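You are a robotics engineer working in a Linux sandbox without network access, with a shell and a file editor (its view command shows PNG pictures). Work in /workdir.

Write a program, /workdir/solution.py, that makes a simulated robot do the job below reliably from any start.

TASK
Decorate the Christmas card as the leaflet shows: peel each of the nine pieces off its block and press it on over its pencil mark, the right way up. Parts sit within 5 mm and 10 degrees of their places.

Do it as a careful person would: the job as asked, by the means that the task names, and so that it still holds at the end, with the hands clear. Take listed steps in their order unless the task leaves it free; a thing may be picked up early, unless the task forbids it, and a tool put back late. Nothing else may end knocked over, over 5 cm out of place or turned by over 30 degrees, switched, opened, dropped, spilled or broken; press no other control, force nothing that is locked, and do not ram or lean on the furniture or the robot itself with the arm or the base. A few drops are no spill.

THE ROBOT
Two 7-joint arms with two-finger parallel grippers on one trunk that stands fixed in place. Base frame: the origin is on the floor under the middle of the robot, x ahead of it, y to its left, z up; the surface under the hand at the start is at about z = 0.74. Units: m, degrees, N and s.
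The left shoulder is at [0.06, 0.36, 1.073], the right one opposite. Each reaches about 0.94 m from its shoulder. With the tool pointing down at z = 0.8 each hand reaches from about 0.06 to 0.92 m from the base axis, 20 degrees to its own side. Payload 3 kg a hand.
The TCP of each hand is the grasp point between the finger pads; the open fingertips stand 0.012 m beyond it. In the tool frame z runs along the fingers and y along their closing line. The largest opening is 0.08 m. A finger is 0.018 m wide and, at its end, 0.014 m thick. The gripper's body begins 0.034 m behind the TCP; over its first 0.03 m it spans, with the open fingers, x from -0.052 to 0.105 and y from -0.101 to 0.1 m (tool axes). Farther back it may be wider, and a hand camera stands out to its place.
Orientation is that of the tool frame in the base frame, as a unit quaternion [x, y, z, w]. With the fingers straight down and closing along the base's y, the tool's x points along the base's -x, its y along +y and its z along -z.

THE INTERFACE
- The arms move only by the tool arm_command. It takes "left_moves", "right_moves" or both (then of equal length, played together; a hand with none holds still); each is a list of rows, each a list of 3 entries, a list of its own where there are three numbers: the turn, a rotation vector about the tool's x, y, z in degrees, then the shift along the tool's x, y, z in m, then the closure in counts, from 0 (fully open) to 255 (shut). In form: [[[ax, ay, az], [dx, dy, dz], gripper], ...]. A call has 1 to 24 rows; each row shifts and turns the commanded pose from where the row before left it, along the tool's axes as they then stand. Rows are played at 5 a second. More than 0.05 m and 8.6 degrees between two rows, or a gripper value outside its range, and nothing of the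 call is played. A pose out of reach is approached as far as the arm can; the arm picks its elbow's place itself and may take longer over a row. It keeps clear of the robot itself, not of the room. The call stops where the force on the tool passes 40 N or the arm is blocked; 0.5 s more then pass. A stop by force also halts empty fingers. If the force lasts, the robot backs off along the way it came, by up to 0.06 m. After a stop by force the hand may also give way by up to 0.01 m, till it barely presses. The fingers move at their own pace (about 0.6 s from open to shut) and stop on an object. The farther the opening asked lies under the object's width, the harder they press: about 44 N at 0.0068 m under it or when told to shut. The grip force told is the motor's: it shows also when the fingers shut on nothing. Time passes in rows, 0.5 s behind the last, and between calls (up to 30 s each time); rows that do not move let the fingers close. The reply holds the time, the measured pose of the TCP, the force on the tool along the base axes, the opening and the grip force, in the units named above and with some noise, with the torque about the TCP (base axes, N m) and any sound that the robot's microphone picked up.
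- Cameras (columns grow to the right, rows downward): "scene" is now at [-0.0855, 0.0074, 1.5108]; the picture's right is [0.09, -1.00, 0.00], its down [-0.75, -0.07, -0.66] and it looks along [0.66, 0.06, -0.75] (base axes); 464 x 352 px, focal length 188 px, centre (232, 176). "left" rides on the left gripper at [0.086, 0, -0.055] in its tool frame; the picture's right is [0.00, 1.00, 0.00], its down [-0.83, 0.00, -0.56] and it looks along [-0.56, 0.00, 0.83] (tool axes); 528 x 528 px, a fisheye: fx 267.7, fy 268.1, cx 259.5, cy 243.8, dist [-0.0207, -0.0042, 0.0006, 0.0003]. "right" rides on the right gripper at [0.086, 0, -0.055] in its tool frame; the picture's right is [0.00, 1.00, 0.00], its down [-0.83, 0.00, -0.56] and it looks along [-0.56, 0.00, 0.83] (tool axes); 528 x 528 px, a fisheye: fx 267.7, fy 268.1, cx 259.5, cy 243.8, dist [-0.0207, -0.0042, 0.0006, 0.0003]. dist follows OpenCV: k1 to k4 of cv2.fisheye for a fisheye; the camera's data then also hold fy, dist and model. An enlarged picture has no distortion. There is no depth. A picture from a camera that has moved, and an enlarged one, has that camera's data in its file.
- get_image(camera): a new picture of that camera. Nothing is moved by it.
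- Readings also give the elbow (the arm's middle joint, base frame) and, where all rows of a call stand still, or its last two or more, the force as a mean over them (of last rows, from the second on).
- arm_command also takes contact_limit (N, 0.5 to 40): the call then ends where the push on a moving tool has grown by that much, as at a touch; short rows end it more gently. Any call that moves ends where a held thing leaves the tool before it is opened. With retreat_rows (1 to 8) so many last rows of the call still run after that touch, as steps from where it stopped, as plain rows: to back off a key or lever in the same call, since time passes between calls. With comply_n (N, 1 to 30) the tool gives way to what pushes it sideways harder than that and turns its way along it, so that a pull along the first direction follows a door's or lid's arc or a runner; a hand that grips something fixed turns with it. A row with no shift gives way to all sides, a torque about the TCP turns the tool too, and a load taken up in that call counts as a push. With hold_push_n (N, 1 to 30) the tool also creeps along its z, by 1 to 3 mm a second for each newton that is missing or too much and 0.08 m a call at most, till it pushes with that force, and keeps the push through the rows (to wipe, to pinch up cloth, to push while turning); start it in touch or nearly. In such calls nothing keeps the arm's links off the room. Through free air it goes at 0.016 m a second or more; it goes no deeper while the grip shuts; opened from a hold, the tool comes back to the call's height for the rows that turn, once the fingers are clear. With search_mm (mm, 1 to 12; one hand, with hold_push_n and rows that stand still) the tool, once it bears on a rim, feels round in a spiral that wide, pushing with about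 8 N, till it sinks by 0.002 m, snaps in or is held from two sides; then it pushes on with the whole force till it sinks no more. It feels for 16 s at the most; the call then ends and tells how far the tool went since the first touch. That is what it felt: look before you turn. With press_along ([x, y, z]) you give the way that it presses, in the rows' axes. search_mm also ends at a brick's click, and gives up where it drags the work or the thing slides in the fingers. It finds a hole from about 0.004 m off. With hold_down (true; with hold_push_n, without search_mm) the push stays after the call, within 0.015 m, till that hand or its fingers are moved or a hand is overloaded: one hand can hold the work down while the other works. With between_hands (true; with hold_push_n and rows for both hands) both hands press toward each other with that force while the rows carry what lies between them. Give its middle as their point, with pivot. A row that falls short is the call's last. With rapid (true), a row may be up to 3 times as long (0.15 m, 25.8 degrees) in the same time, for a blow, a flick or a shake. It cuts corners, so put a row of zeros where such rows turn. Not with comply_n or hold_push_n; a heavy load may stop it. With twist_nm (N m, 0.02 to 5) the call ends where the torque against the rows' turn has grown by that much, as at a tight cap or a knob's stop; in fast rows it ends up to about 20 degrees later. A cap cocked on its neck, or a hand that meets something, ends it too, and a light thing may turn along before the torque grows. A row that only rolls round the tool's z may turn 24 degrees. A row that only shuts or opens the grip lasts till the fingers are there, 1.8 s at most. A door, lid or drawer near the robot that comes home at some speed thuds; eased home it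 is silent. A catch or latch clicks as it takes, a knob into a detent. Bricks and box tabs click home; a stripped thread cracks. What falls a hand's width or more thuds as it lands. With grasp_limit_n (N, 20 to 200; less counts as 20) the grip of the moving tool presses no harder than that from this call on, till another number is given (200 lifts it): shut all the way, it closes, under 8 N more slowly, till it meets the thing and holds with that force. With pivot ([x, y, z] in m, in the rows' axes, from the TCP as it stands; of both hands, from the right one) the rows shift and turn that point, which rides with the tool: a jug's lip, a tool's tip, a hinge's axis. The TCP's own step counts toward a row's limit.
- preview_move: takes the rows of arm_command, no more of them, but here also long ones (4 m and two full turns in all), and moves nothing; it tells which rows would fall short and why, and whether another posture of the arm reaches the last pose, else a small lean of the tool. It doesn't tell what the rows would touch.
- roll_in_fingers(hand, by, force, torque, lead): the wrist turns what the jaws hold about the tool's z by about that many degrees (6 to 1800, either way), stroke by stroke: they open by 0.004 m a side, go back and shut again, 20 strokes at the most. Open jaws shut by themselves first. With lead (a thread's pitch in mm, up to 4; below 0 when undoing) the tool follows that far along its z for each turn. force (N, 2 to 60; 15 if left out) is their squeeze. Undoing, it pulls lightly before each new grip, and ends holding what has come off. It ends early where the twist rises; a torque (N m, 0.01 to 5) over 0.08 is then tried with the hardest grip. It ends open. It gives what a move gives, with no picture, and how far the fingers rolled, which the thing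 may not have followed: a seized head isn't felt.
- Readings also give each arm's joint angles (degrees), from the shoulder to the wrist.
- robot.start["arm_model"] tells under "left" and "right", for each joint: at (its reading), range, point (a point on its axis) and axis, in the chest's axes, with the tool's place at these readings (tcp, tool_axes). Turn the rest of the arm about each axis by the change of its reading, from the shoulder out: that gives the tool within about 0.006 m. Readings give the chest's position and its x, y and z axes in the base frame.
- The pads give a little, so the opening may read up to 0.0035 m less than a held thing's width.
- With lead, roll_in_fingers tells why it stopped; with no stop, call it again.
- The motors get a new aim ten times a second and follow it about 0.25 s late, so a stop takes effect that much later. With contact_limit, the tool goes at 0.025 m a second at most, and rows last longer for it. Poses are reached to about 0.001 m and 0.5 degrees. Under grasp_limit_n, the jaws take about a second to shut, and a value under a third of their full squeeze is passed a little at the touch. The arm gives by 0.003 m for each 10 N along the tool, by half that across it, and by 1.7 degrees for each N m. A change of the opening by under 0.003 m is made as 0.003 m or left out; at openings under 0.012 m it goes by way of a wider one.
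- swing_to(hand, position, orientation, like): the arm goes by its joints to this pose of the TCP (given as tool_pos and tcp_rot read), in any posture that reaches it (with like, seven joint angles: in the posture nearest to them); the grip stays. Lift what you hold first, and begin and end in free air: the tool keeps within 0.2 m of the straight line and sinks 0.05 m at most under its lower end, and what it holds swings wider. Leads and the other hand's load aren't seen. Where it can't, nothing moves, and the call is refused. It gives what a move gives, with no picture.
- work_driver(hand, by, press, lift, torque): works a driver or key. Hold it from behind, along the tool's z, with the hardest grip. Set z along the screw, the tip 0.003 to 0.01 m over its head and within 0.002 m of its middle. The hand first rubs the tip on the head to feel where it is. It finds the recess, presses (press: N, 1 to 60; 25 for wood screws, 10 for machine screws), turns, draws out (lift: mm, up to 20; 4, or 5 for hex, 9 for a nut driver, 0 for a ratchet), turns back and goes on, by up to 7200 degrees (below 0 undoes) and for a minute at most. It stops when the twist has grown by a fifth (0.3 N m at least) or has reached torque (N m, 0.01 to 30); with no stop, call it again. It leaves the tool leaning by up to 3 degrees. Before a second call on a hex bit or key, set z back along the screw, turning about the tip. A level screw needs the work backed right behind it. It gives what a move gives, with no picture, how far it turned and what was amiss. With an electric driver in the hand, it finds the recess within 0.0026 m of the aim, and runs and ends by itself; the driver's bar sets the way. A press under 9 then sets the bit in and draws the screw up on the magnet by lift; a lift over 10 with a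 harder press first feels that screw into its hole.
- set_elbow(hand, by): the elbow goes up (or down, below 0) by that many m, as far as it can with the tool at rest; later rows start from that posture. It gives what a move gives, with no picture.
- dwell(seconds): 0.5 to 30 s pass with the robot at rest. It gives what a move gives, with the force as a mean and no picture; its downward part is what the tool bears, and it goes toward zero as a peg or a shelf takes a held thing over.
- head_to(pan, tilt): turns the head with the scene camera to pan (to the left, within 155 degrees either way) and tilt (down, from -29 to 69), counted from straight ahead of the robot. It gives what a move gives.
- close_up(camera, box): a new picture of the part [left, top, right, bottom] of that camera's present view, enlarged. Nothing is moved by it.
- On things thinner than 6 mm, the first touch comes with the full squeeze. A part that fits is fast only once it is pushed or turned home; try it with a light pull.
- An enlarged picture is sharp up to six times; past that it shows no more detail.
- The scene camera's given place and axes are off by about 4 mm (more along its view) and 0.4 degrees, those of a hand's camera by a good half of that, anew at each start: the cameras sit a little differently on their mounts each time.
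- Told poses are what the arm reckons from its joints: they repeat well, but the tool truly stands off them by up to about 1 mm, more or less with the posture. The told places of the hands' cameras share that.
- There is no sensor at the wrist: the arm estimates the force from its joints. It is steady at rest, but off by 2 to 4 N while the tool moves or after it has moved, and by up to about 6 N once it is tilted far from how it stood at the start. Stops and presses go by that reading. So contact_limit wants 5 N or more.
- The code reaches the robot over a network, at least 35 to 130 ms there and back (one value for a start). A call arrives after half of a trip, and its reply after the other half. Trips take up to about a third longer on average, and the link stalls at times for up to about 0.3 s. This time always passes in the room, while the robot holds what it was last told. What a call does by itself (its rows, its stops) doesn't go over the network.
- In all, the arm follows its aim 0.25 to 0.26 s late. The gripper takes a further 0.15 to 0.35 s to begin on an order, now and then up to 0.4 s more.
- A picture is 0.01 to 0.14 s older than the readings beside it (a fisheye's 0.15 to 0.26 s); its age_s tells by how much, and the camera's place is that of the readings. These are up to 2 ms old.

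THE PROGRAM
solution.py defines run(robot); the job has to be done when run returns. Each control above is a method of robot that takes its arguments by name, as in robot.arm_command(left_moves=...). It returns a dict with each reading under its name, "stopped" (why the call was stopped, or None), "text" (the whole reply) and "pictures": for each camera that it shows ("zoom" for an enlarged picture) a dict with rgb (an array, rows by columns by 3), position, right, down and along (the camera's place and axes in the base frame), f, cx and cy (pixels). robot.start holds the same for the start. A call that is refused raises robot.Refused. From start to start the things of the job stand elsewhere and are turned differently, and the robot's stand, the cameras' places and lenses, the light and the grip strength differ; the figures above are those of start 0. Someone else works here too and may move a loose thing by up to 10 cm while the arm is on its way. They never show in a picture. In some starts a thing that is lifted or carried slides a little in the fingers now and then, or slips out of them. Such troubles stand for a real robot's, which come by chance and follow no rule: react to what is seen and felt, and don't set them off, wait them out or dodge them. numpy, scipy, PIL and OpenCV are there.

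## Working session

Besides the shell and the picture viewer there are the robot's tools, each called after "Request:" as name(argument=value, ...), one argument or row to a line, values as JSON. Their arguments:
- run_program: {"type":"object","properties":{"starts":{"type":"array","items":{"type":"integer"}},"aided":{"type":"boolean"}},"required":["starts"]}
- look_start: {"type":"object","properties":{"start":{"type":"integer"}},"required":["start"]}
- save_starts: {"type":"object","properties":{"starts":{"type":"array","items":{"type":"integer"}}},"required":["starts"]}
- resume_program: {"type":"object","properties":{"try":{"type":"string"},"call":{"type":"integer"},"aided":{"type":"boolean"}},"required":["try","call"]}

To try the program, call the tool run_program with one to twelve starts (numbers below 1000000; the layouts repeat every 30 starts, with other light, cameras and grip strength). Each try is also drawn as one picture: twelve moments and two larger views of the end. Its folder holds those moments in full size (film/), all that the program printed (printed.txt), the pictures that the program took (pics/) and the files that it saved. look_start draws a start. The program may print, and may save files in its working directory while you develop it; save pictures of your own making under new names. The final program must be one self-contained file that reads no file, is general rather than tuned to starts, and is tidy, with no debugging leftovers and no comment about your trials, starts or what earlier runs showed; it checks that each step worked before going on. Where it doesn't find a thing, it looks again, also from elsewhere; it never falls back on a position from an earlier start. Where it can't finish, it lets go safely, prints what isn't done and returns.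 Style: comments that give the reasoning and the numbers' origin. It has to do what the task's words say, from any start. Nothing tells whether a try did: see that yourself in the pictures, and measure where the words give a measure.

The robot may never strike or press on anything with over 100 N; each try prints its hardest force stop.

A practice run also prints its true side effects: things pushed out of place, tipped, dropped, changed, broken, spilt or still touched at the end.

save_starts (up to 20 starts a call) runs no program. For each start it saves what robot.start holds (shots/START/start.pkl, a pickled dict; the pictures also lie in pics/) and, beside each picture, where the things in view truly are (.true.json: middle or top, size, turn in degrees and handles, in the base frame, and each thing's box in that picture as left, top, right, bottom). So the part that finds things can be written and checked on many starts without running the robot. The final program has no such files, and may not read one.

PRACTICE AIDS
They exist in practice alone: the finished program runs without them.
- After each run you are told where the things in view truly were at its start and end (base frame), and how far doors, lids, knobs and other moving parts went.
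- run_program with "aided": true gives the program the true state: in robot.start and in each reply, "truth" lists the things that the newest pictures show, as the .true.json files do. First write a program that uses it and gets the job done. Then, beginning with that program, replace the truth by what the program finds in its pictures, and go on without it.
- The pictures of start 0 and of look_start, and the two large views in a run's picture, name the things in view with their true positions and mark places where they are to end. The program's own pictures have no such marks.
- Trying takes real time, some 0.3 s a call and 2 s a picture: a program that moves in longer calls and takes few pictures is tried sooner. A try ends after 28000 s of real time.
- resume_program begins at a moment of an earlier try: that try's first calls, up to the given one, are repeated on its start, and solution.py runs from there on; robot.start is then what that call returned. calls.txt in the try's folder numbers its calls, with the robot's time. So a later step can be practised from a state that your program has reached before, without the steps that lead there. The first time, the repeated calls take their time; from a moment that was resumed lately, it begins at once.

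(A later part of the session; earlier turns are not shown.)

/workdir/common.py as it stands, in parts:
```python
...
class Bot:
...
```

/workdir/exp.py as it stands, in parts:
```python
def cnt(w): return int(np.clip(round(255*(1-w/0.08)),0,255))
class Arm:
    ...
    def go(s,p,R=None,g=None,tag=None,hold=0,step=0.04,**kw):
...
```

Request:
run_program(
  starts=[0],
  aided=true,
)

```text
start 0: the program ran to its end; ended at 240 s after 180 calls; force stops 0; side effects: none; picture: runs/010_start0/film.png
truly, at the start (base frame, m): fir twig middle [0.64, 0.225, 0.761], turned -90.0 degrees; holly garland middle [0.515, -0.175, 0.761], turned -90.0 degrees; large pine cone middle [0.67, 0.155, 0.761], turned -110.0 degrees; small pine cone middle [0.58, 0.155, 0.761], turned -65.0 degrees; greeting strip middle [0.58, -0.175, 0.761], turned -84.0 degrees; wired ribbon bow middle [0.51, 0.19, 0.764], turned -100.0 degrees; red jewel middle [0.655, -0.175, 0.762], turned -90.0 degrees; gold jewel middle [0.655, -0.13, 0.762], turned -90.0 degrees; red jewel middle [0.655, -0.22, 0.762], turned -90.0 degrees; card blank middle [0.61, 0.01, 0.76], turned -90.0 degrees; teal project board middle [0.6, 0.01, 0.751], turned -90.0 degrees; leaflet middle [0.904, 0.024, 0.873], turned -78.0 degrees
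truly, at the end (base frame, m): fir twig middle [0.639, 0.054, 0.763], turned -86.0 degrees; holly garland middle [0.542, 0.011, 0.763], turned -90.0 degrees; large pine cone middle [0.617, 0.006, 0.763], turned -90.0 degrees; small pine cone middle [0.671, 0.01, 0.763], turned -90.0 degrees; greeting strip middle [0.572, -0.013, 0.763], turned -90.0 degrees; wired ribbon bow middle [0.572, 0.048, 0.766], turned -90.0 degrees; red jewel middle [0.605, -0.032, 0.764], turned -90.0 degrees; gold jewel middle [0.639, -0.034, 0.764], turned -90.0 degrees; red jewel middle [0.671, -0.031, 0.764], turned -90.0 degrees; card blank middle [0.609, 0.011, 0.76], turned -90.0 degrees; teal project board middle [0.6, 0.011, 0.751], turned -90.0 degrees; folded red t-shirt middle [0.595, 0.706, 0.771], turned -89.0 degrees; folded red t-shirt middle [0.605, 0.71, 0.75], turned -91.0 degrees
.] -90.0 0 [0.761, 0.767] [0.61  0.011 0.76 ]
== gold jewel [0.655, -0.129, 0.762] -90.0
board      t=194.8 [0.655, -0.1282, 0.7621] F [-1.0, 1.5, 2.4] T [-0.2, -0.11, 0.03] w 0.0257 0.4 j7 -60.9 stopped in row 6 (right hand): the force on the to []
at         t=195.8 [0.655, -0.1286, 0.7716] F [-1.6, 2.0, 0.1] T [-0.14, -0.13, -0.27] w 0.0255 0.1 j7 -61.0  []
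grip       t=198.1 [0.6552, -0.1285, 0.7716] F [-1.7, 1.8, 0.1] T [-0.11, -0.17, -0.25] w 0.0107 18.8 j7 -61.0  []
up         t=199.7 [0.6552, -0.1292, 0.7901] F [-1.2, 1.6, 0.5] T [-0.1, -0.12, -0.15] w 0.0107 19.0 j7 -61.4  []
    [0.655, -0.13, 0.78] -90.0 0 [0.777, 0.783]
hover      t=202.3 [0.6396, -0.0336, 0.7811] F [-1.2, 1.8, 1.1] T [0.0, 0.08, -0.13] w 0.0107 19.6 j7 -52.9  []
    [0.639, -0.034, 0.771] -90.0 0 [0.768, 0.774]
touch      t=204.9 [0.64, -0.0334, 0.7733] F [-1.4, -0.3, 2.1] T [0.07, -0.07, -0.01] w 0.0107 19.2 j7 -52.8 stopped in row 9 (right hand): the force on the to []
push       t=207.0 [0.64, -0.0332, 0.7731] F [-2.2, -1.3, 10.7] T [0.03, -0.05, -0.04] w 0.0107 19.1 j7 -52.7  []
open       t=209.4 [0.6388, -0.0335, 0.7733] F [-0.9, -0.1, 0.8] T [0.06, -0.1, -0.08] w 0.0146 0.0 j7 -52.7  []
    RESULT gold jewel [-1.  0.  4.] -90.0 0 [0.761, 0.767] [0.61  0.011 0.76 ]
== red jewel [0.655, -0.174, 0.762] -90.0
board      t=218.7 [0.655, -0.1734, 0.7624] F [-1.6, 0.9, 0.2] T [-0.03, -0.25, -0.01] w 0.0255 0.2 j7 -64.3 stopped in row 7 (right hand): the force on the to []
at         t=219.7 [0.6548, -0.1736, 0.7716] F [-0.1, 1.1, -0.7] T [0.08, 0.13, -0.22] w 0.0255 0.0 j7 -64.4  []
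grip       t=221.9 [0.6549, -0.1736, 0.7717] F [-0.2, 1.0, -0.6] T [0.08, 0.14, -0.2] w 0.0107 17.2 j7 -64.4  []
up         t=223.5 [0.6544, -0.1735, 0.7899] F [-0.8, 0.1, -0.3] T [0.03, 0.02, -0.17] w 0.0107 16.8 j7 -64.7  []
    [0.654, -0.174, 0.78] -90.0 0 [0.777, 0.783]
hover      t=226.8 [0.6042, -0.0318, 0.7811] F [-0.7, 1.3, 1.1] T [-0.14, -0.05, 0.02] w 0.0107 17.0 j7 -50.0  []
    [0.604, -0.032, 0.771] -90.0 0 [0.768, 0.774]
touch      t=229.5 [0.6047, -0.0317, 0.7734] F [-0.8, 2.1, 1.0] T [-0.3, -0.02, -0.21] w 0.0107 17.2 j7 -49.9 stopped in row 9 (right hand): the force on the to []
push       t=231.5 [0.6048, -0.0317, 0.7733] F [-4.6, -0.4, 11.5] T [-0.37, 0.04, -0.2] w 0.0107 16.5 j7 -49.9  []
open       t=234.2 [0.6048, -0.0317, 0.7733] F [-0.7, 2.1, 1.1] T [-0.28, -0.02, -0.21] w 0.0146 0.0 j7 -49.9  []
    RESULT red jewel [-0.  0.  4.] -90.0 0 [0.761, 0.767] [0.609 0.011 0.76 ]
```

```bash
cd /workdir; cat $(ls -d runs/* | tail -1)/printed.txt | sed -e 's/T \[[^]]*\]//' -e 's/stopped in row.*/STOP/' | cut -c1-160
```

```text
== fir twig [0.64, 0.225, 0.761] -90.0
board      t=11.0 [0.6351, 0.2249, 0.7626] F [-0.5, 0.2, 1.8]  w 0.04 0.2 j7 15.0 STOP
at         t=12.0 [0.6348, 0.2248, 0.7723] F [0.4, 0.2, -0.7]  w 0.04 0.1 j7 15.0  []
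grip       t=14.2 [0.6347, 0.225, 0.7722] F [0.2, 0.7, -0.9]  w 0.0268 16.2 j7 15.0  []
up         t=15.8 [0.6352, 0.225, 0.7903] F [-0.5, -1.1, 1.3]  w 0.0268 16.4 j7 14.9  []
    [0.64, 0.225, 0.78] -90.0 0 [0.778, 0.781]
hover      t=19.0 [0.6353, 0.0498, 0.7815] F [-1.0, -1.9, 1.2]  w 0.0268 16.5 j7 30.6  []
    [0.64, 0.05, 0.77] -90.0 0 [0.768, 0.772]
touch      t=21.3 [0.6351, 0.0497, 0.7739] F [-0.3, -1.1, 1.3]  w 0.0268 16.7 j7 30.6 STOP
push       t=23.3 [0.6352, 0.0497, 0.7738] F [-4.4, 1.3, 11.1]  w 0.0268 16.7 j7 30.6  []
open       t=26.0 [0.6351, 0.0497, 0.7749] F [-0.4, -1.3, 0.2]  w 0.0307 0.0 j7 30.6  []
    RESULT fir twig [0. 0. 3.] -90.0 0 [0.761, 0.764] [0.61 0.01 0.76]
== holly garland [0.515, -0.175, 0.761] -90.0
board      t=38.1 [0.5158, -0.1755, 0.7623] F [-0.8, 0.9, 3.0]  w 0.0377 0.0 j7 -54.8 STOP
at         t=39.1 [0.5156, -0.1753, 0.7718] F [-1.4, 1.6, 0.6]  w 0.0377 0.1 j7 -55.3  []
grip       t=41.3 [0.5154, -0.1752, 0.7718] F [-1.3, 1.6, 0.8]  w 0.0229 17.1 j7 -55.3  []
up         t=43.0 [0.5158, -0.1757, 0.7895] F [-0.2, 1.7, 0.3]  w 0.0229 17.5 j7 -56.5  []
    [0.515, -0.175, 0.779] -90.0 0 [0.777, 0.78]
hover      t=46.4 [0.5428, 0.0098, 0.7808] F [-0.8, 1.2, 1.2]  w 0.0229 17.1 j7 -41.2  []
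    [0.543, 0.01, 0.77] -90.0 0 [0.768, 0.772]
touch      t=48.6 [0.543, 0.0099, 0.7736] F [-1.8, 0.9, 1.4]  w 0.0229 17.3 j7 -41.1 STOP
push       t=50.6 [0.5431, 0.01, 0.7734] F [-5.4, -1.8, 11.8]  w 0.0229 17.0 j7 -41.0  []
open       t=53.3 [0.5432, 0.0099, 0.7742] F [-1.7, 0.3, 1.5]  w 0.0268 0.1 j7 -41.1  []
    RESULT holly garland [1. 0. 3.] -90.0 0 [0.761, 0.764] [0.61 0.01 0.76]
== large pine cone [0.67, 0.155, 0.761] -110.0
board      t=66.8 [0.6702, 0.1555, 0.7626] F [-1.6, -0.8, 0.0]  w 0.0676 0.0 j7 -80.3 STOP
at         t=67.8 [0.6697, 0.1559, 0.7723] F [-1.0, -1.2, -0.3]  w 0.0676 0.1 j7 -80.4  []
grip       t=70.0 [0.6697, 0.156, 0.7724] F [-1.1, -1.2, -0.3]  w 0.0523 17.2 j7 -80.4  []
up         t=71.6 [0.6699, 0.1557, 0.7901] F [-1.7, -1.5, 0.6]  w 0.0523 17.1 j7 -80.7  []
    [0.67, 0.155, 0.778] -110.0 0 [0.777, 0.78]
hover      t=74.8 [0.6183, 0.0062, 0.7814] F [-2.5, -0.3, 0.1]  w 0.0523 17.1 j7 -49.1  []
    [0.618, 0.006, 0.77] -90.0 0 [0.768, 0.772]
touch      t=77.3 [0.6178, 0.0064, 0.7743] F [-1.7, -1.0, 1.4]  w 0.0523 17.3 j7 -48.9 STOP
push       t=79.3 [0.618, 0.0064, 0.7742] F [-5.7, 1.9, 11.3]  w 0.0525 17.4 j7 -49.0  []
open       t=81.5 [0.618, 0.0064, 0.7742] F [-1.7, -1.0, 1.0]  w 0.0564 0.1 j7 -48.9  []
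    RESULT large pine cone [0. 0. 3.] -90.0 0 [0.761, 0.764] [0.61 0.01 0.76]
== small pine cone [0.58, 0.155, 0.761] -65.0
board      t=91.3 [0.5799, 0.1552, 0.7625] F [-1.1, -0.5, 1.0]  w 0.0413 0.1 j7 39.2 STOP
at         t=92.4 [0.5792, 0.1558, 0.7724] F [0.2, -1.0, -0.3]  w 0.0413 0.1 j7 39.4  []
grip       t=94.6 [0.5791, 0.1559, 0.7723] F [-0.8, -2.6, -0.7]  w 0.0257 17.1 j7 39.4  []
up         t=96.2 [0.5799, 0.1554, 0.791] F [0.5, -0.7, 1.0]  w 0.0257 17.1 j7 39.9  []
    [0.58, 0.156, 0.779] -65.0 0 [0.778, 0.781]
hover      t=99.4 [0.6711, 0.0093, 0.7814] F [-0.9, -0.3, 0.8]  w 0.0257 17.0 j7 28.3  []
    [0.671, 0.009, 0.77] -90.0 0 [0.768, 0.772]
touch      t=102.1 [0.6712, 0.0093, 0.7742] F [0.1, 0.7, 0.0]  w 0.0257 17.0 j7 28.3 STOP
push       t=104.1 [0.672, 0.009, 0.7738] F [-0.9, 0.5, 8.0]  w 0.0257 16.9 j7 28.3  []
open       t=106.8 [0.6707, 0.0099, 0.7749] F [0.6, -0.9, -0.3]  w 0.0299 0.0 j7 28.3  []
    RESULT small pine cone [1. 1. 3.] -90.0 0 [0.761, 0.764] [0.609 0.011 0.76 ]
== greeting strip [0.58, -0.174, 0.761] -84.0
board      t=118.4 [0.5797, -0.1748, 0.7623] F [-0.4, 2.1, 0.0]  w 0.0759 0.0 j7 16.1 STOP
at         t=120.2 [0.5795, -0.1749, 0.7718] F [-0.5, 2.4, -0.9]  w 0.0759 0.1 j7 15.9  []
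grip       t=122.4 [0.5796, -0.1744, 0.7719] F [-0.6, 1.8, -0.6]  w 0.0611 16.4 j7 16.0  []
up         t=124.0 [0.5796, -0.1746, 0.7901] F [-1.0, 1.0, -0.2]  w 0.0611 16.5 j7 15.8  []
    [0.58, -0.174, 0.779] -84.0 0 [0.778, 0.781]
hover      t=127.2 [0.5707, -0.0136, 0.7808] F [-1.0, -0.2, 0.6]  w 0.0611 16.0 j7 36.1  []
    [0.571, -0.013, 0.77] -90.0 0 [0.769, 0.772]
touch      t=129.9 [0.5716, -0.0128, 0.7731] F [-1.0, 0.8, 0.3]  w 0.0611 16.1 j7 36.2 STOP
push       t=131.9 [0.5717, -0.0127, 0.773] F [-5.0, -2.0, 11.1]  w 0.0611 16.3 j7 36.2  []
open       t=134.4 [0.5715, -0.013, 0.7731] F [-1.0, 1.1, 0.4]  w 0.065 0.1 j7 36.2  []
    RESULT greeting strip [-0.  0.  3.] -90.0 0 [0.761, 0.764] [0.609 0.011 0.76 ]
== wired ribbon bow [0.509, 0.191, 0.764] -100.0
board      t=145.2 [0.5097, 0.1921, 0.7625] F [-0.5, -1.8, 1.2]  w 0.0538 0.1 j7 9.3 STOP
at         t=146.2 [0.5093, 0.1923, 0.7768] F [-0.6, 0.2, 0.0]  w 0.0538 0.1 j7 9.4  []
grip       t=148.5 [0.5094, 0.1921, 0.7771] F [-0.3, 0.1, 1.8]  w 0.039 17.3 j7 9.5  []
up         t=150.1 [0.5088, 0.192, 0.7944] F [-1.2, 0.5, -1.0]  w 0.039 17.4 j7 9.6  []
    [0.509, 0.192, 0.782] -100.0 1 [0.776, 0.787]
hover      t=153.3 [0.5715, 0.0478, 0.7854] F [-0.8, -1.5, 0.8]  w 0.039 17.2 j7 30.1  []
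    [0.572, 0.048, 0.773] -90.0 1 [0.767, 0.778]
touch      t=155.4 [0.5714, 0.0479, 0.7789] F [-2.5, -0.5, 1.4]  w 0.039 16.7 j7 30.1 STOP
push       t=157.4 [0.5717, 0.0477, 0.7786] F [-5.8, 1.9, 11.5]  w 0.039 16.6 j7 30.3  []
open       t=159.7 [0.5715, 0.0477, 0.7793] F [-0.7, 0.0, 0.2]  w 0.0432 0.0 j7 30.1  []
    RESULT wired ribbon bow [-0.  1.  6.] -90.0 0 [0.761, 0.771] [0.61  0.011 0.76 ]
== red jewel [0.655, -0.219, 0.762] -90.0
board      t=171.8 [0.6552, -0.2184, 0.7621] F [-0.7, 1.1, 0.3]  w 0.026 0.1 j7 -69.4 STOP
at         t=172.8 [0.6553, -0.2185, 0.7714] F [-0.7, 1.1, 0.3]  w 0.026 0.0 j7 -69.6  []
grip       t=175.2 [0.6552, -0.2185, 0.7716] F [-0.7, 0.8, 0.3]  w 0.0107 16.7 j7 -69.5  []
up         t=176.8 [0.655, -0.2187, 0.7899] F [-0.1, 1.6, -1.0]  w 0.0107 17.5 j7 -69.8  []
    [0.655, -0.219, 0.78] -90.0 0 [0.777, 0.783]
hover      t=180.2 [0.6712, -0.0305, 0.7814] F [-0.9, 1.2, 0.7]  w 0.0107 18.0 j7 -55.1  []
    [0.671, -0.031, 0.772] -90.0 0 [0.769, 0.775]
touch      t=182.9 [0.6718, -0.0299, 0.7734] F [-0.3, 1.3, 2.3]  w 0.0107 17.5 j7 -55.0 STOP
push       t=185.0 [0.672, -0.0299, 0.7734] F [-4.1, -1.0, 11.4]  w 0.0107 17.1 j7 -55.0  []
open       t=187.6 [0.6713, -0.0304, 0.7732] F [-0.5, 1.4, 1.6]  w 0.0146 0.1 j7 -54.9  []
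    RESULT red jewel [-1.  0.  4.] -90.0 0 [0.761, 0.767] [0.61  0.011 0.76 ]
== gold jewel [0.655, -0.129, 0.762] -90.0
board      t=194.8 [0.655, -0.1282, 0.7621] F [-1.0, 1.5, 2.4]  w 0.0257 0.4 j7 -60.9 STOP
at         t=195.8 [0.655, -0.1286, 0.7716] F [-1.6, 2.0, 0.1]  w 0.0255 0.1 j7 -61.0  []
grip       t=198.1 [0.6552, -0.1285, 0.7716] F [-1.7, 1.8, 0.1]  w 0.0107 18.8 j7 -61.0  []
up         t=199.7 [0.6552, -0.1292, 0.7901] F [-1.2, 1.6, 0.5]  w 0.0107 19.0 j7 -61.4  []
    [0.655, -0.13, 0.78] -90.0 0 [0.777, 0.783]
hover      t=202.3 [0.6396, -0.0336, 0.7811] F [-1.2, 1.8, 1.1]  w 0.0107 19.6 j7 -52.9  []
    [0.639, -0.034, 0.771] -90.0 0 [0.768, 0.774]
touch      t=204.9 [0.64, -0.0334, 0.7733] F [-1.4, -0.3, 2.1]  w 0.0107 19.2 j7 -52.8 STOP
push       t=207.0 [0.64, -0.0332, 0.7731] F [-2.2, -1.3, 10.7]  w 0.0107 19.1 j7 -52.7  []
open       t=209.4 [0.6388, -0.0335, 0.7733] F [-0.9, -0.1, 0.8]  w 0.0146 0.0 j7 -52.7  []
    RESULT gold jewel [-1.  0.  4.] -90.0 0 [0.761, 0.767] [0.61  0.011 0.76 ]
== red jewel [0.655, -0.174, 0.762] -90.0
board      t=218.7 [0.655, -0.1734, 0.7624] F [-1.6, 0.9, 0.2]  w 0.0255 0.2 j7 -64.3 STOP
at         t=219.7 [0.6548, -0.1736, 0.7716] F [-0.1, 1.1, -0.7]  w 0.0255 0.0 j7 -64.4  []
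grip       t=221.9 [0.6549, -0.1736, 0.7717] F [-0.2, 1.0, -0.6]  w 0.0107 17.2 j7 -64.4  []
up         t=223.5 [0.6544, -0.1735, 0.7899] F [-0.8, 0.1, -0.3]  w 0.0107 16.8 j7 -64.7  []
    [0.654, -0.174, 0.78] -90.0 0 [0.777, 0.783]
hover      t=226.8 [0.6042, -0.0318, 0.7811] F [-0.7, 1.3, 1.1]  w 0.0107 17.0 j7 -50.0  []
    [0.604, -0.032, 0.771] -90.0 0 [0.768, 0.774]
touch      t=229.5 [0.6047, -0.0317, 0.7734] F [-0.8, 2.1, 1.0]  w 0.0107 17.2 j7 -49.9 STOP
push       t=231.5 [0.6048, -0.0317, 0.7733] F [-4.6, -0.4, 11.5]  w 0.0107 16.5 j7 -49.9  []
open       t=234.2 [0.6048, -0.0317, 0.7733] F [-0.7, 2.1, 1.1]  w 0.0146 0.0 j7 -49.9  []
    RESULT red jewel [-0.  0.  4.] -90.0 0 [0.761, 0.767] [0.609 0.011 0.76 ]
```

```bash
cd /workdir; ls -l --time-style=full-iso runs/010_start0 runs/010_start0/pics | awk '{print $7,$9}' | sort | awk 'NR%6==0'; ls -ld --time-style=full-iso runs/*; python3 -c "
import cv2,numpy as np
d='runs/010_start0/'
ims=[cv2.imread(d+f'{n}.png')[::-1,::-1][60:460,64:464] for n in ['2_after','3_hover','3_after','4_after','5_up','5_hover','5_after','8_hover']]
cv2.imwrite('v/a.png',np.vstack([np.hstack(ims[:4]),np.hstack(ims[4:])]))"
```

```text
00:00:00.000000000 000_left.json
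00:00:00.000000000 005_left.json
00:00:00.000000000 017_left.json
00:00:00.000000000 035_right.json
00:00:00.000000000 053_right.json
00:00:00.000000000 070_left.json
00:00:00.000000000 089_left.json
00:00:00.000000000 106_right.json
00:00:00.000000000 123_right.json
00:00:00.000000000 140_left.json
00:00:00.000000000 159_right.json
00:00:00.000000000 172_right.json
00:00:00.000000000 189_right.json
00:00:00.000000000 202_right.json
07:27:27.115513164 solution.py
07:27:33.647009532 0_above.png
07:27:48.735008887 0_after.png
07:28:03.491008257 1_hover.png
07:28:23.427007405 2_up.png
07:28:38.011006782 3_above.png
07:28:57.275005959 3_after.png
07:29:11.395005356 4_hover.png
07:29:31.075004515 5_up.png
07:29:46.855003841 6_above.png
07:30:05.359003050 6_after.png
07:31:00.199000707 7_hover.png
07:50:28.718950787 8_up.png
08:06:36.438909445 printed.txt
drwxr-xr-x 3 agent agent 4096 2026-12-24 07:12:08.397570144 +0000 runs/002_start1
drwxr-xr-x 4 agent agent 4096 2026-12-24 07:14:30.823042975 +0000 runs/004_start0
drwxr-xr-x 4 agent agent 4096 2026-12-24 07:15:44.159039842 +0000 runs/005_start0
drwxr-xr-x 4 agent agent 4096 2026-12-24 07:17:33.071035189 +0000 runs/006_start0
drwxr-xr-x 4 agent agent 4096 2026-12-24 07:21:00.563026324 +0000 runs/007_start0
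drwxr-xr-x 4 agent agent 4096 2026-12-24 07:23:04.243021041 +0000 runs/008_start0
drwxr-xr-x 4 agent agent 4096 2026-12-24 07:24:37.407017061 +0000 runs/009_start0
drwxr-xr-x 4 agent agent 4096 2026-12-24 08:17:58.686880299 +0000 runs/010_start0
```

View /workdir/v/a.png

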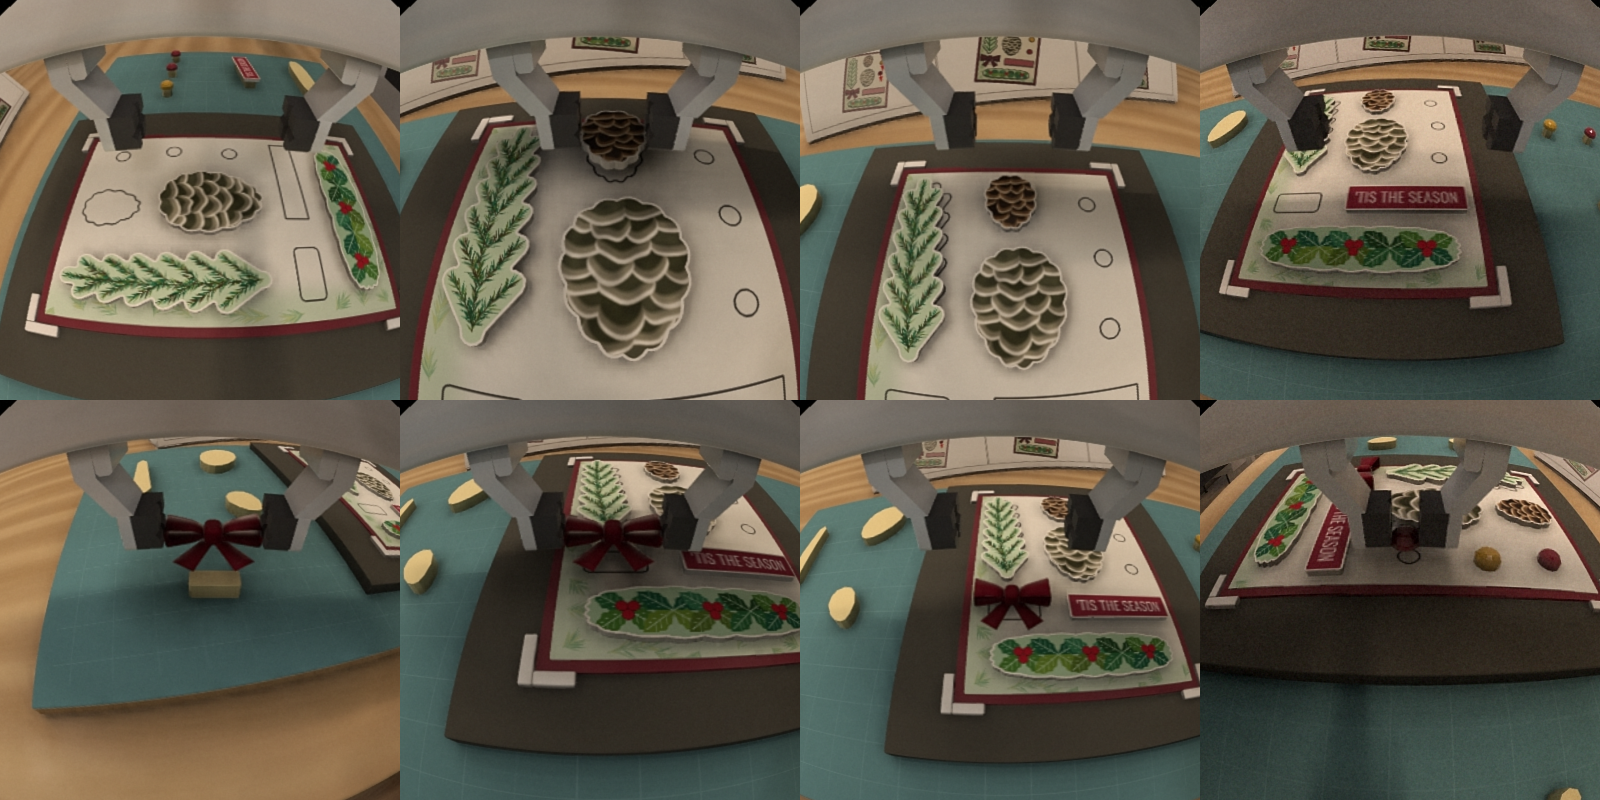

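```bash
cd /workdir; ls -l --time-style=full-iso runs/010_start0/*.png | awk '{print substr($7,1,8),$9}' | sort | tail -22; tail -52 runs/010_start0/calls.txt | tr '\n' ';'; uptime; ps aux | head -20
```

```text
07:28:48 runs/010_start0/3_hover.png
07:28:57 runs/010_start0/3_after.png
07:29:01 runs/010_start0/4_above.png
07:29:07 runs/010_start0/4_up.png
07:29:11 runs/010_start0/4_hover.png
07:29:20 runs/010_start0/4_after.png
07:29:24 runs/010_start0/5_above.png
07:29:31 runs/010_start0/5_up.png
07:29:34 runs/010_start0/5_hover.png
07:29:41 runs/010_start0/5_after.png
07:29:46 runs/010_start0/6_above.png
07:29:53 runs/010_start0/6_up.png
07:29:56 runs/010_start0/6_hover.png
07:30:05 runs/010_start0/6_after.png
07:30:07 runs/010_start0/7_above.png
07:30:16 runs/010_start0/7_up.png
07:31:00 runs/010_start0/7_hover.png
07:37:58 runs/010_start0/7_after.png
07:41:30 runs/010_start0/8_above.png
07:50:28 runs/010_start0/8_up.png
07:54:04 runs/010_start0/8_hover.png
08:06:36 runs/010_start0/8_after.png
129 171.8 s arm_command;130 172.8 s arm_command;131 175.2 s arm_command;132 176.8 s arm_command;133 177.0 s get_image;134 179.2 s arm_command;135 180.2 s arm_command;136 180.3 s get_image;137 182.9 s arm_command;138 185.0 s arm_command;139 186.0 s arm_command;140 187.6 s arm_command;141 189.4 s arm_command;142 189.6 s get_image;143 190.4 s arm_command;144 191.6 s arm_command;145 191.8 s get_image;146 193.0 s arm_command;147 194.8 s arm_command;148 195.8 s arm_command;149 198.1 s arm_command;150 199.7 s arm_command;151 199.8 s get_image;152 201.3 s arm_command;153 202.3 s arm_command;154 202.4 s get_image;155 204.9 s arm_command;156 207.0 s arm_command;157 208.0 s arm_command;158 209.4 s arm_command;159 211.4 s arm_command;160 211.5 s get_image;161 212.3 s arm_command;162 214.5 s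 arm_command;163 214.7 s get_image;164 216.7 s arm_command;165 218.7 s arm_command;166 219.7 s arm_command;167 221.9 s arm_command;168 223.5 s arm_command;169 223.7 s get_image;170 225.7 s arm_command;171 226.8 s arm_command;172 226.9 s get_image;173 229.5 s arm_command;174 231.5 s arm_command;175 232.5 s arm_command;176 234.2 s arm_command;177 236.0 s arm_command;178 236.1 s get_image;179 237.1 s arm_command;180 240.2 s arm_command; 08:18:51 up  1:10,  0 users,  load average: 0.04, 0.01, 0.00
USER       PID %CPU %MEM    VSZ   RSS TTY      STAT START   TIME COMMAND
root         1  0.2  0.3  64688 12696 ?        S<Ll 07:08   0:09 /process_api --firecracker-init --addr 0.0.0.0:2024 --max-ws-buffer-size 32768 --block-local-connections --log-vsock-port 5002 --control-vsock-port 5001 --listen-vsock-port 2024 --tcp-readiness-only --auth-required
root         2  0.0  0.0      0     0 ?        S    07:08   0:00 [kthreadd]
root         3  0.0  0.0      0     0 ?        S    07:08   0:00 [pool_workqueue_release]
root         4  0.0  0.0      0     0 ?        I<   07:08   0:00 [kworker/R-rcu_gp]
root         5  0.0  0.0      0     0 ?        I<   07:08   0:00 [kworker/R-sync_wq]
root         6  0.0  0.0      0     0 ?        I<   07:08   0:00 [kworker/R-kvfree_rcu_reclaim]
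root         7  0.0  0.0      0     0 ?        I<   07:08   0:00 [kworker/R-slub_flushwq]
root         8  0.0  0.0      0     0 ?        I<   07:08   0:00 [kworker/R-netns]
root        10  0.0  0.0      0     0 ?        I<   07:08   0:00 [kworker/0:0H-events_highpri]
root        11  0.0  0.0      0     0 ?        I    07:08   0:00 [kworker/0:1-mm_percpu_wq]
root        12  0.0  0.0      0     0 ?        I    07:08   0:00 [kworker/u8:0-events_unbound]
root        13  0.0  0.0      0     0 ?        I<   07:08   0:00 [kworker/R-mm_percpu_wq]
root        14  0.0  0.0      0     0 ?        S    07:08   0:00 [ksoftirqd/0]
root        15  0.0  0.0      0     0 ?        I    07:08   0:00 [rcu_preempt]
root        16  0.0  0.0      0     0 ?        S    07:08   0:00 [rcu_exp_par_gp_kthread_worker/0]
root        17  0.0  0.0      0     0 ?        S    07:08   0:00 [rcu_exp_gp_kthread_worker]
root        18  0.0  0.0      0     0 ?        S    07:08   0:00 [migration/0]
root        19  0.0  0.0      0     0 ?        I<   07:08   0:00 [kworker/R-vmap_drain]
root        20  0.0  0.0      0     0 ?        I<   07:08   0:00 [kworker/R-vmap_drain_helpers]
```

View /workdir/runs/010_start0/film.png

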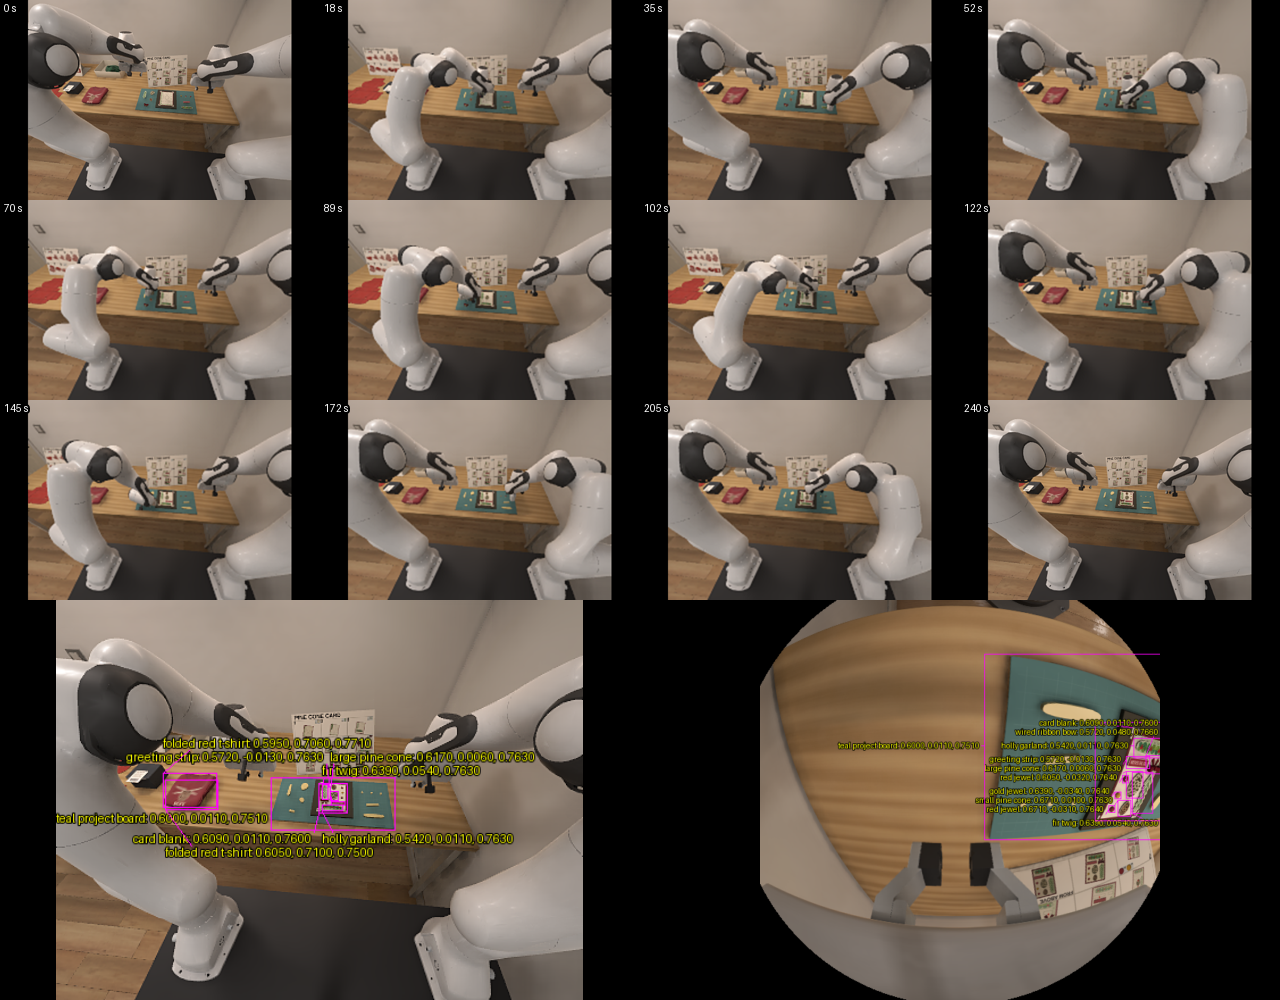

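```bash
cd /workdir; cp body.py body_aided1.py; cat > solution.py <<'E'
import time
def run(robot):
    while True:
        t=time.time()
        c=robot.dwell(seconds=0.5)['clock']
        dt=time.time()-t
        if dt>8 or c>260: print('end',c,dt); return
        if c<180 or c>215:
            t=time.time(); c=robot.dwell(seconds=10)['clock']; print(c,round(time.time()-t,1))
E
```

```text
(no output)
```

Request:
run_program(
  starts=[0],
)

```text
start 0: the program ran to its end; ended at 263 s after 64 calls; force stops 0; side effects: none; picture: runs/011_start0/film.png
truly, at the start (base frame, m): fir twig middle [0.64, 0.225, 0.761], turned -90.0 degrees; holly garland middle [0.515, -0.175, 0.761], turned -90.0 degrees; large pine cone middle [0.67, 0.155, 0.761], turned -110.0 degrees; small pine cone middle [0.58, 0.155, 0.761], turned -65.0 degrees; greeting strip middle [0.58, -0.175, 0.761], turned -84.0 degrees; wired ribbon bow middle [0.51, 0.19, 0.764], turned -100.0 degrees; red jewel middle [0.655, -0.175, 0.762], turned -90.0 degrees; gold jewel middle [0.655, -0.13, 0.762], turned -90.0 degrees; red jewel middle [0.655, -0.22, 0.762], turned -90.0 degrees; card blank middle [0.61, 0.01, 0.76], turned -90.0 degrees; teal project board middle [0.6, 0.01, 0.751], turned -90.0 degrees; leaflet middle [0.904, 0.024, 0.873], turned -78.0 degrees
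truly, at the end (base frame, m): fir twig middle [0.64, 0.225, 0.761], turned -90.0 degrees; holly garland middle [0.515, -0.175, 0.761], turned -90.0 degrees; large pine cone middle [0.67, 0.155, 0.761], turned -110.0 degrees; small pine cone middle [0.58, 0.155, 0.761], turned -65.0 degrees; greeting strip middle [0.58, -0.175, 0.761], turned -84.0 degrees; wired ribbon bow middle [0.51, 0.19, 0.764], turned -100.0 degrees; red jewel middle [0.655, -0.175, 0.762], turned -90.0 degrees; gold jewel middle [0.655, -0.13, 0.762], turned -90.0 degrees; red jewel middle [0.655, -0.22, 0.762], turned -90.0 degrees; card blank middle [0.61, 0.01, 0.76], turned -90.0 degrees; teal project board middle [0.6, 0.01, 0.751], turned -90.0 degrees; leaflet middle [0.904, 0.024, 0.873], turned -78.0 degrees
11.7 6.4
23.5 6.1
35.2 6.1
47.0 5.6
58.8 6.1
70.5 5.6
82.2 6.7
94.0 7.8
105.8 5.5
117.5 4.9
129.3 7.1
141.0 5.9
152.8 5.1
164.5 7.3
176.3 7.0
188.1 7.4
226.0 7.1
237.8 7.3
249.6 8.0
261.3 7.9
end 262.4 1.0530643463134766
```

```bash
cd /workdir; ls runs/010_start0/pics | tail -5; cat runs/010_start0/pics/202_right.json; cat > body.py <<'E'
import time
def run(robot):
    b=Bot(robot); a=Arm(b,'right'); a.g=255
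    print([t['name'] for t in robot.start.get('truth',[])]); print(robot.start['text'])
    def T(tag,f):
        t=time.time(); f(); dt=time.time()-t
        print(tag,b.last['clock'],round(dt,1),b.last['right_tool_pos'],b.last['left_elbow'],b.last['right_elbow'],flush=True)
        return dt>6
    for i in range(3):
        if T('still',lambda:a.go(a.p,hold=1)): return
    p0=a.p.copy(); Q=np.array([0.64,-0.034,p0[2]])
    for i in range(1,5):
        if T('carry',lambda:a.go(p0+(Q-p0)*i/4,step=0.025)): break
    else:
        T('down',lambda:a.go([0.64,-0.034,0.781]))
    print([t['name'] for t in robot.get_image(camera='scene')['truth']])
E
cat common.py exp.py body.py > solution.py
```

```text
199_right.png
202_right.json
202_right.png
209_right.json
209_right.png
{"position": [0.6038, -0.1171, 0.8354], "right": [-1.0, -0.0037, -0.0032], "down": [-0.0048, 0.8231, 0.5678], "along": [0.0005, 0.5678, -0.8232], "f": 267.7, "cx": 259.5, "cy": 243.8, "fy": 268.1, "dist": [-0.0207, -0.0042, 0.0006, 0.0003], "model": "fisheye", "age_s": 0.182}
```

Request:
resume_program(
  try="runs/010_start0",
  call=151,
  aided=true,
)

```text
start 0: the program ran to its end; ended at 201 s after 1 calls; force stops 0; side effects: xc jewel is still touched; picture: runs/012_start0/film.png
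truly, at the start (base frame, m): fir twig middle [0.64, 0.225, 0.761], turned -90.0 degrees; holly garland middle [0.515, -0.175, 0.761], turned -90.0 degrees; large pine cone middle [0.67, 0.155, 0.761], turned -110.0 degrees; small pine cone middle [0.58, 0.155, 0.761], turned -65.0 degrees; greeting strip middle [0.58, -0.175, 0.761], turned -84.0 degrees; wired ribbon bow middle [0.51, 0.19, 0.764], turned -100.0 degrees; red jewel middle [0.655, -0.175, 0.762], turned -90.0 degrees; gold jewel middle [0.655, -0.13, 0.762], turned -90.0 degrees; red jewel middle [0.655, -0.22, 0.762], turned -90.0 degrees; card blank middle [0.61, 0.01, 0.76], turned -90.0 degrees; teal project board middle [0.6, 0.01, 0.751], turned -90.0 degrees; leaflet middle [0.904, 0.024, 0.873], turned -78.0 degrees
truly, at the end (base frame, m): fir twig middle [0.639, 0.054, 0.763], turned -86.0 degrees; holly garland middle [0.542, 0.011, 0.763], turned -90.0 degrees; large pine cone middle [0.617, 0.006, 0.763], turned -90.0 degrees; small pine cone middle [0.671, 0.01, 0.763], turned -90.0 degrees; greeting strip middle [0.572, -0.013, 0.763], turned -90.0 degrees; wired ribbon bow middle [0.572, 0.048, 0.766], turned -90.0 degrees; red jewel middle [0.655, -0.174, 0.762], turned -90.0 degrees; gold jewel middle [0.655, -0.13, 0.78], turned -90.0 degrees; red jewel middle [0.671, -0.031, 0.764], turned -90.0 degrees; card blank middle [0.61, 0.011, 0.76], turned -90.0 degrees; teal project board middle [0.6, 0.011, 0.751], turned -90.0 degrees; leaflet middle [0.904, 0.024, 0.873], turned -78.0 degrees; folded red t-shirt middle [0.595, 0.706, 0.771], turned -89.0 degrees; folded red t-shirt middle [0.605, 0.71, 0.75], turned -91.0 degrees
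['fir twig', 'holly garland', 'large pine cone', 'small pine cone', 'greeting strip', 'wired ribbon bow', 'red jewel', 'gold jewel', 'red jewel', 'card blank', 'teal project board', 'leaflet', 'folded red t-shirt', 'folded red t-shirt']
taken
still 200.9 24.1 [0.655, -0.1288, 0.7898] [0.1701, 0.3499, 1.3798] [0.3178, -0.2971, 1.2633]
```

```bash
cd /workdir; cat > body.py <<'E'
import time
def run(robot):
    b=Bot(robot); a=Arm(b,'right'); a.g=cnt(0.026)
    print([t['name'] for t in robot.start.get('truth',[])])
    def T(tag,f):
        t=time.time(); f(); dt=time.time()-t
        print(tag,b.last['clock'],round(dt,1),b.last['right_tool_pos'],b.last['left_tool_pos'],flush=True)
        return dt>6
    for i in range(14):
        if T('still',lambda:a.go(a.p,hold=1)): break
    print([t['name'] for t in robot.get_image(camera='scene')['truth']])
E
cat common.py exp.py body.py > solution.py
```

```text
(no output)
```

Request:
resume_program(
  try="runs/010_start0",
  call=145,
  aided=true,
)

```text
start 0: the program ran to its end; ended at 198 s after 7 calls; force stops 0; side effects: none; picture: runs/013_start0/film.png
truly, at the start (base frame, m): fir twig middle [0.64, 0.225, 0.761], turned -90.0 degrees; holly garland middle [0.515, -0.175, 0.761], turned -90.0 degrees; large pine cone middle [0.67, 0.155, 0.761], turned -110.0 degrees; small pine cone middle [0.58, 0.155, 0.761], turned -65.0 degrees; greeting strip middle [0.58, -0.175, 0.761], turned -84.0 degrees; wired ribbon bow middle [0.51, 0.19, 0.764], turned -100.0 degrees; red jewel middle [0.655, -0.175, 0.762], turned -90.0 degrees; gold jewel middle [0.655, -0.13, 0.762], turned -90.0 degrees; red jewel middle [0.655, -0.22, 0.762], turned -90.0 degrees; card blank middle [0.61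, 0.01, 0.76], turned -90.0 degrees; teal project board middle [0.6, 0.01, 0.751], turned -90.0 degrees; leaflet middle [0.904, 0.024, 0.873], turned -78.0 degrees
truly, at the end (base frame, m): fir twig middle [0.639, 0.054, 0.763], turned -86.0 degrees; holly garland middle [0.542, 0.011, 0.763], turned -90.0 degrees; large pine cone middle [0.618, 0.006, 0.763], turned -90.0 degrees; small pine cone middle [0.671, 0.01, 0.763], turned -90.0 degrees; greeting strip middle [0.572, -0.013, 0.763], turned -90.0 degrees; wired ribbon bow middle [0.572, 0.048, 0.766], turned -90.0 degrees; red jewel middle [0.655, -0.174, 0.762], turned -90.0 degrees; gold jewel middle [0.655, -0.129, 0.762], turned -90.0 degrees; red jewel middle [0.671, -0.031, 0.764], turned -90.0 degrees; card blank middle [0.61, 0.011, 0.76], turned -90.0 degrees; teal project board middle [0.6, 0.011, 0.751], turned -90.0 degrees; leaflet middle [0.904, 0.024, 0.873], turned -78.0 degrees; folded red t-shirt middle [0.595, 0.706, 0.771], turned -89.0 degrees; folded red t-shirt middle [0.605, 0.71, 0.75], turned -91.0 degrees
['fir twig', 'holly garland', 'large pine cone', 'small pine cone', 'greeting strip', 'wired ribbon bow', 'red jewel', 'gold jewel', 'red jewel', 'card blank', 'teal project board', 'leaflet', 'folded red t-shirt', 'folded red t-shirt']
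still 192.8 1.4 [0.6541, -0.1288, 0.8097] [0.5593, 0.3421, 0.9211]
still 193.8 2.0 [0.6541, -0.1288, 0.8098] [0.5594, 0.3421, 0.9211]
still 195.0 1.3 [0.6541, -0.1288, 0.8097] [0.5594, 0.3421, 0.9211]
still 196.0 1.7 [0.6541, -0.1288, 0.8098] [0.5594, 0.3421, 0.9211]
still 197.0 1.6 [0.6541, -0.1288, 0.8097] [0.5594, 0.3421, 0.9211]
still 198.2 17.2 [0.6541, -0.1288, 0.8098] [0.5594, 0.3421, 0.9211]
['fir twig', 'holly garland', 'large pine cone', 'small pine cone', 'greeting strip', 'wired ribbon bow', 'red jewel', 'gold jewel', 'red jewel', 'card blank', 'teal project board', 'leaflet', 'folded red t-shirt', 'folded red t-shirt']
```

Request:
save_starts(
  starts=[30,60,90],
)

```text
shots/30: start.pkl, pics/000_scene.true.json, pics/000_right.true.json, pics/000_left.true.json
shots/60: start.pkl, pics/000_scene.true.json, pics/000_right.true.json, pics/000_left.true.json
shots/90: start.pkl, pics/000_scene.true.json, pics/000_right.true.json, pics/000_left.true.json
```

```bash
cd /workdir; for s in 0 30 60 90; do cat shots/$s/pics/000_left.json; echo; done; grep -l shirt shots/*/pics/*.true.json
```

```text
{"position": [0.5028, 0.2636, 1.0854], "right": [-0.0011, 1.0, 0.0004], "down": [0.8271, 0.0007, 0.562], "along": [0.562, 0.001, -0.8271], "f": 267.7, "cx": 259.5, "cy": 243.8, "fy": 268.1, "dist": [-0.0207, -0.0042, 0.0006, 0.0003], "model": "fisheye", "age_s": 0.191}
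{"position": [0.5456, 0.2295, 1.1128], "right": [0.0023, 1.0, -0.0014], "down": [0.8266, -0.0012, 0.5628], "along": [0.5628, -0.0024, -0.8266], "f": 267.7, "cx": 259.5, "cy": 243.8, "fy": 268.1, "dist": [-0.0207, -0.0042, 0.0006, 0.0003], "model": "fisheye", "age_s": 0.236}
{"position": [0.4208, 0.2389, 1.1285], "right": [0.0004, 1.0, -0.0004], "down": [0.8271, -0.0002, 0.562], "along": [0.562, -0.0006, -0.8271], "f": 267.7, "cx": 259.5, "cy": 243.8, "fy": 268.1, "dist": [-0.0207, -0.0042, 0.0006, 0.0003], "model": "fisheye", "age_s": 0.181}
{"position": [0.5422, 0.1747, 1.055], "right": [-0.0002, 1.0, 0.0009], "down": [0.8276, -0.0003, 0.5612], "along": [0.5612, 0.0008, -0.8276], "f": 267.7, "cx": 259.5, "cy": 243.8, "fy": 268.1, "dist": [-0.0207, -0.0042, 0.0006, 0.0003], "model": "fisheye", "age_s": 0.181}
```

```bash
cd /workdir; python3 - <<'E'
s=open('body_aided1.py').read()
s=s.replace("def run(robot):","def job(robot,npc,out):").replace("enumerate(PCS)","enumerate(PCS[:npc])").replace("card()[0]-0.05,card()[1]+s*0.33,0.92","card()[0]-0.15,card()[1]+s*out,0.98")
s=s.replace("    park(prev)\n","    if prev: park(prev)\n")
s+='''
import time
class Slow(Exception): pass
class Wrap:
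    def __init__(s,r): s.r=r; s.start=r.start; s.c=0; s.shirt=False
    def __getattr__(s,n):
        def f(**kw):
            t=time.time(); r=getattr(s.r,n)(**kw); dt=time.time()-t
            ds=r['clock']-s.c; s.c=r['clock']
            if not s.shirt and any('shirt' in t['name'] for t in r.get('truth') or []): s.shirt=True; print('SHIRT listed at',s.c)
            if dt>8+4*ds: print('SLOW',s.c,dt,ds); raise Slow()
            return r
        return f
def run(robot):
    z=robot.start['pictures']['left']['position'][2]
    w=Wrap(robot); t0=time.time()
    try:
        if z<1.1: job(w,0,0.33)
        elif z<1.12: job(w,1,0.22)
        else: job(w,9,0.22)
        k=0
        while w.c<250:
            w.dwell(seconds=1.5); k+=1
            if k%15==0: w.get_image(camera='scene')
    except Slow: pass
    print('END',w.c,time.time()-t0,w.shirt)
'''
s=s.replace("print('==',n,t['centre'],t['yaw'])","").replace(",tag='board'","").replace(",tag='at'","").replace(",tag='grip'","").replace(",tag='up'","").replace(",tag='hover'","").replace(",tag='touch'","").replace(",tag='push'","").replace(",tag='open'","").replace("; print('   ',t['centre'],t['yaw'],t['tilt'],t['foot_top_z'])","")
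open('body.py','w').write(s)
E
cat common.py exp.py body.py > solution.py
```

```text
(no output)
```

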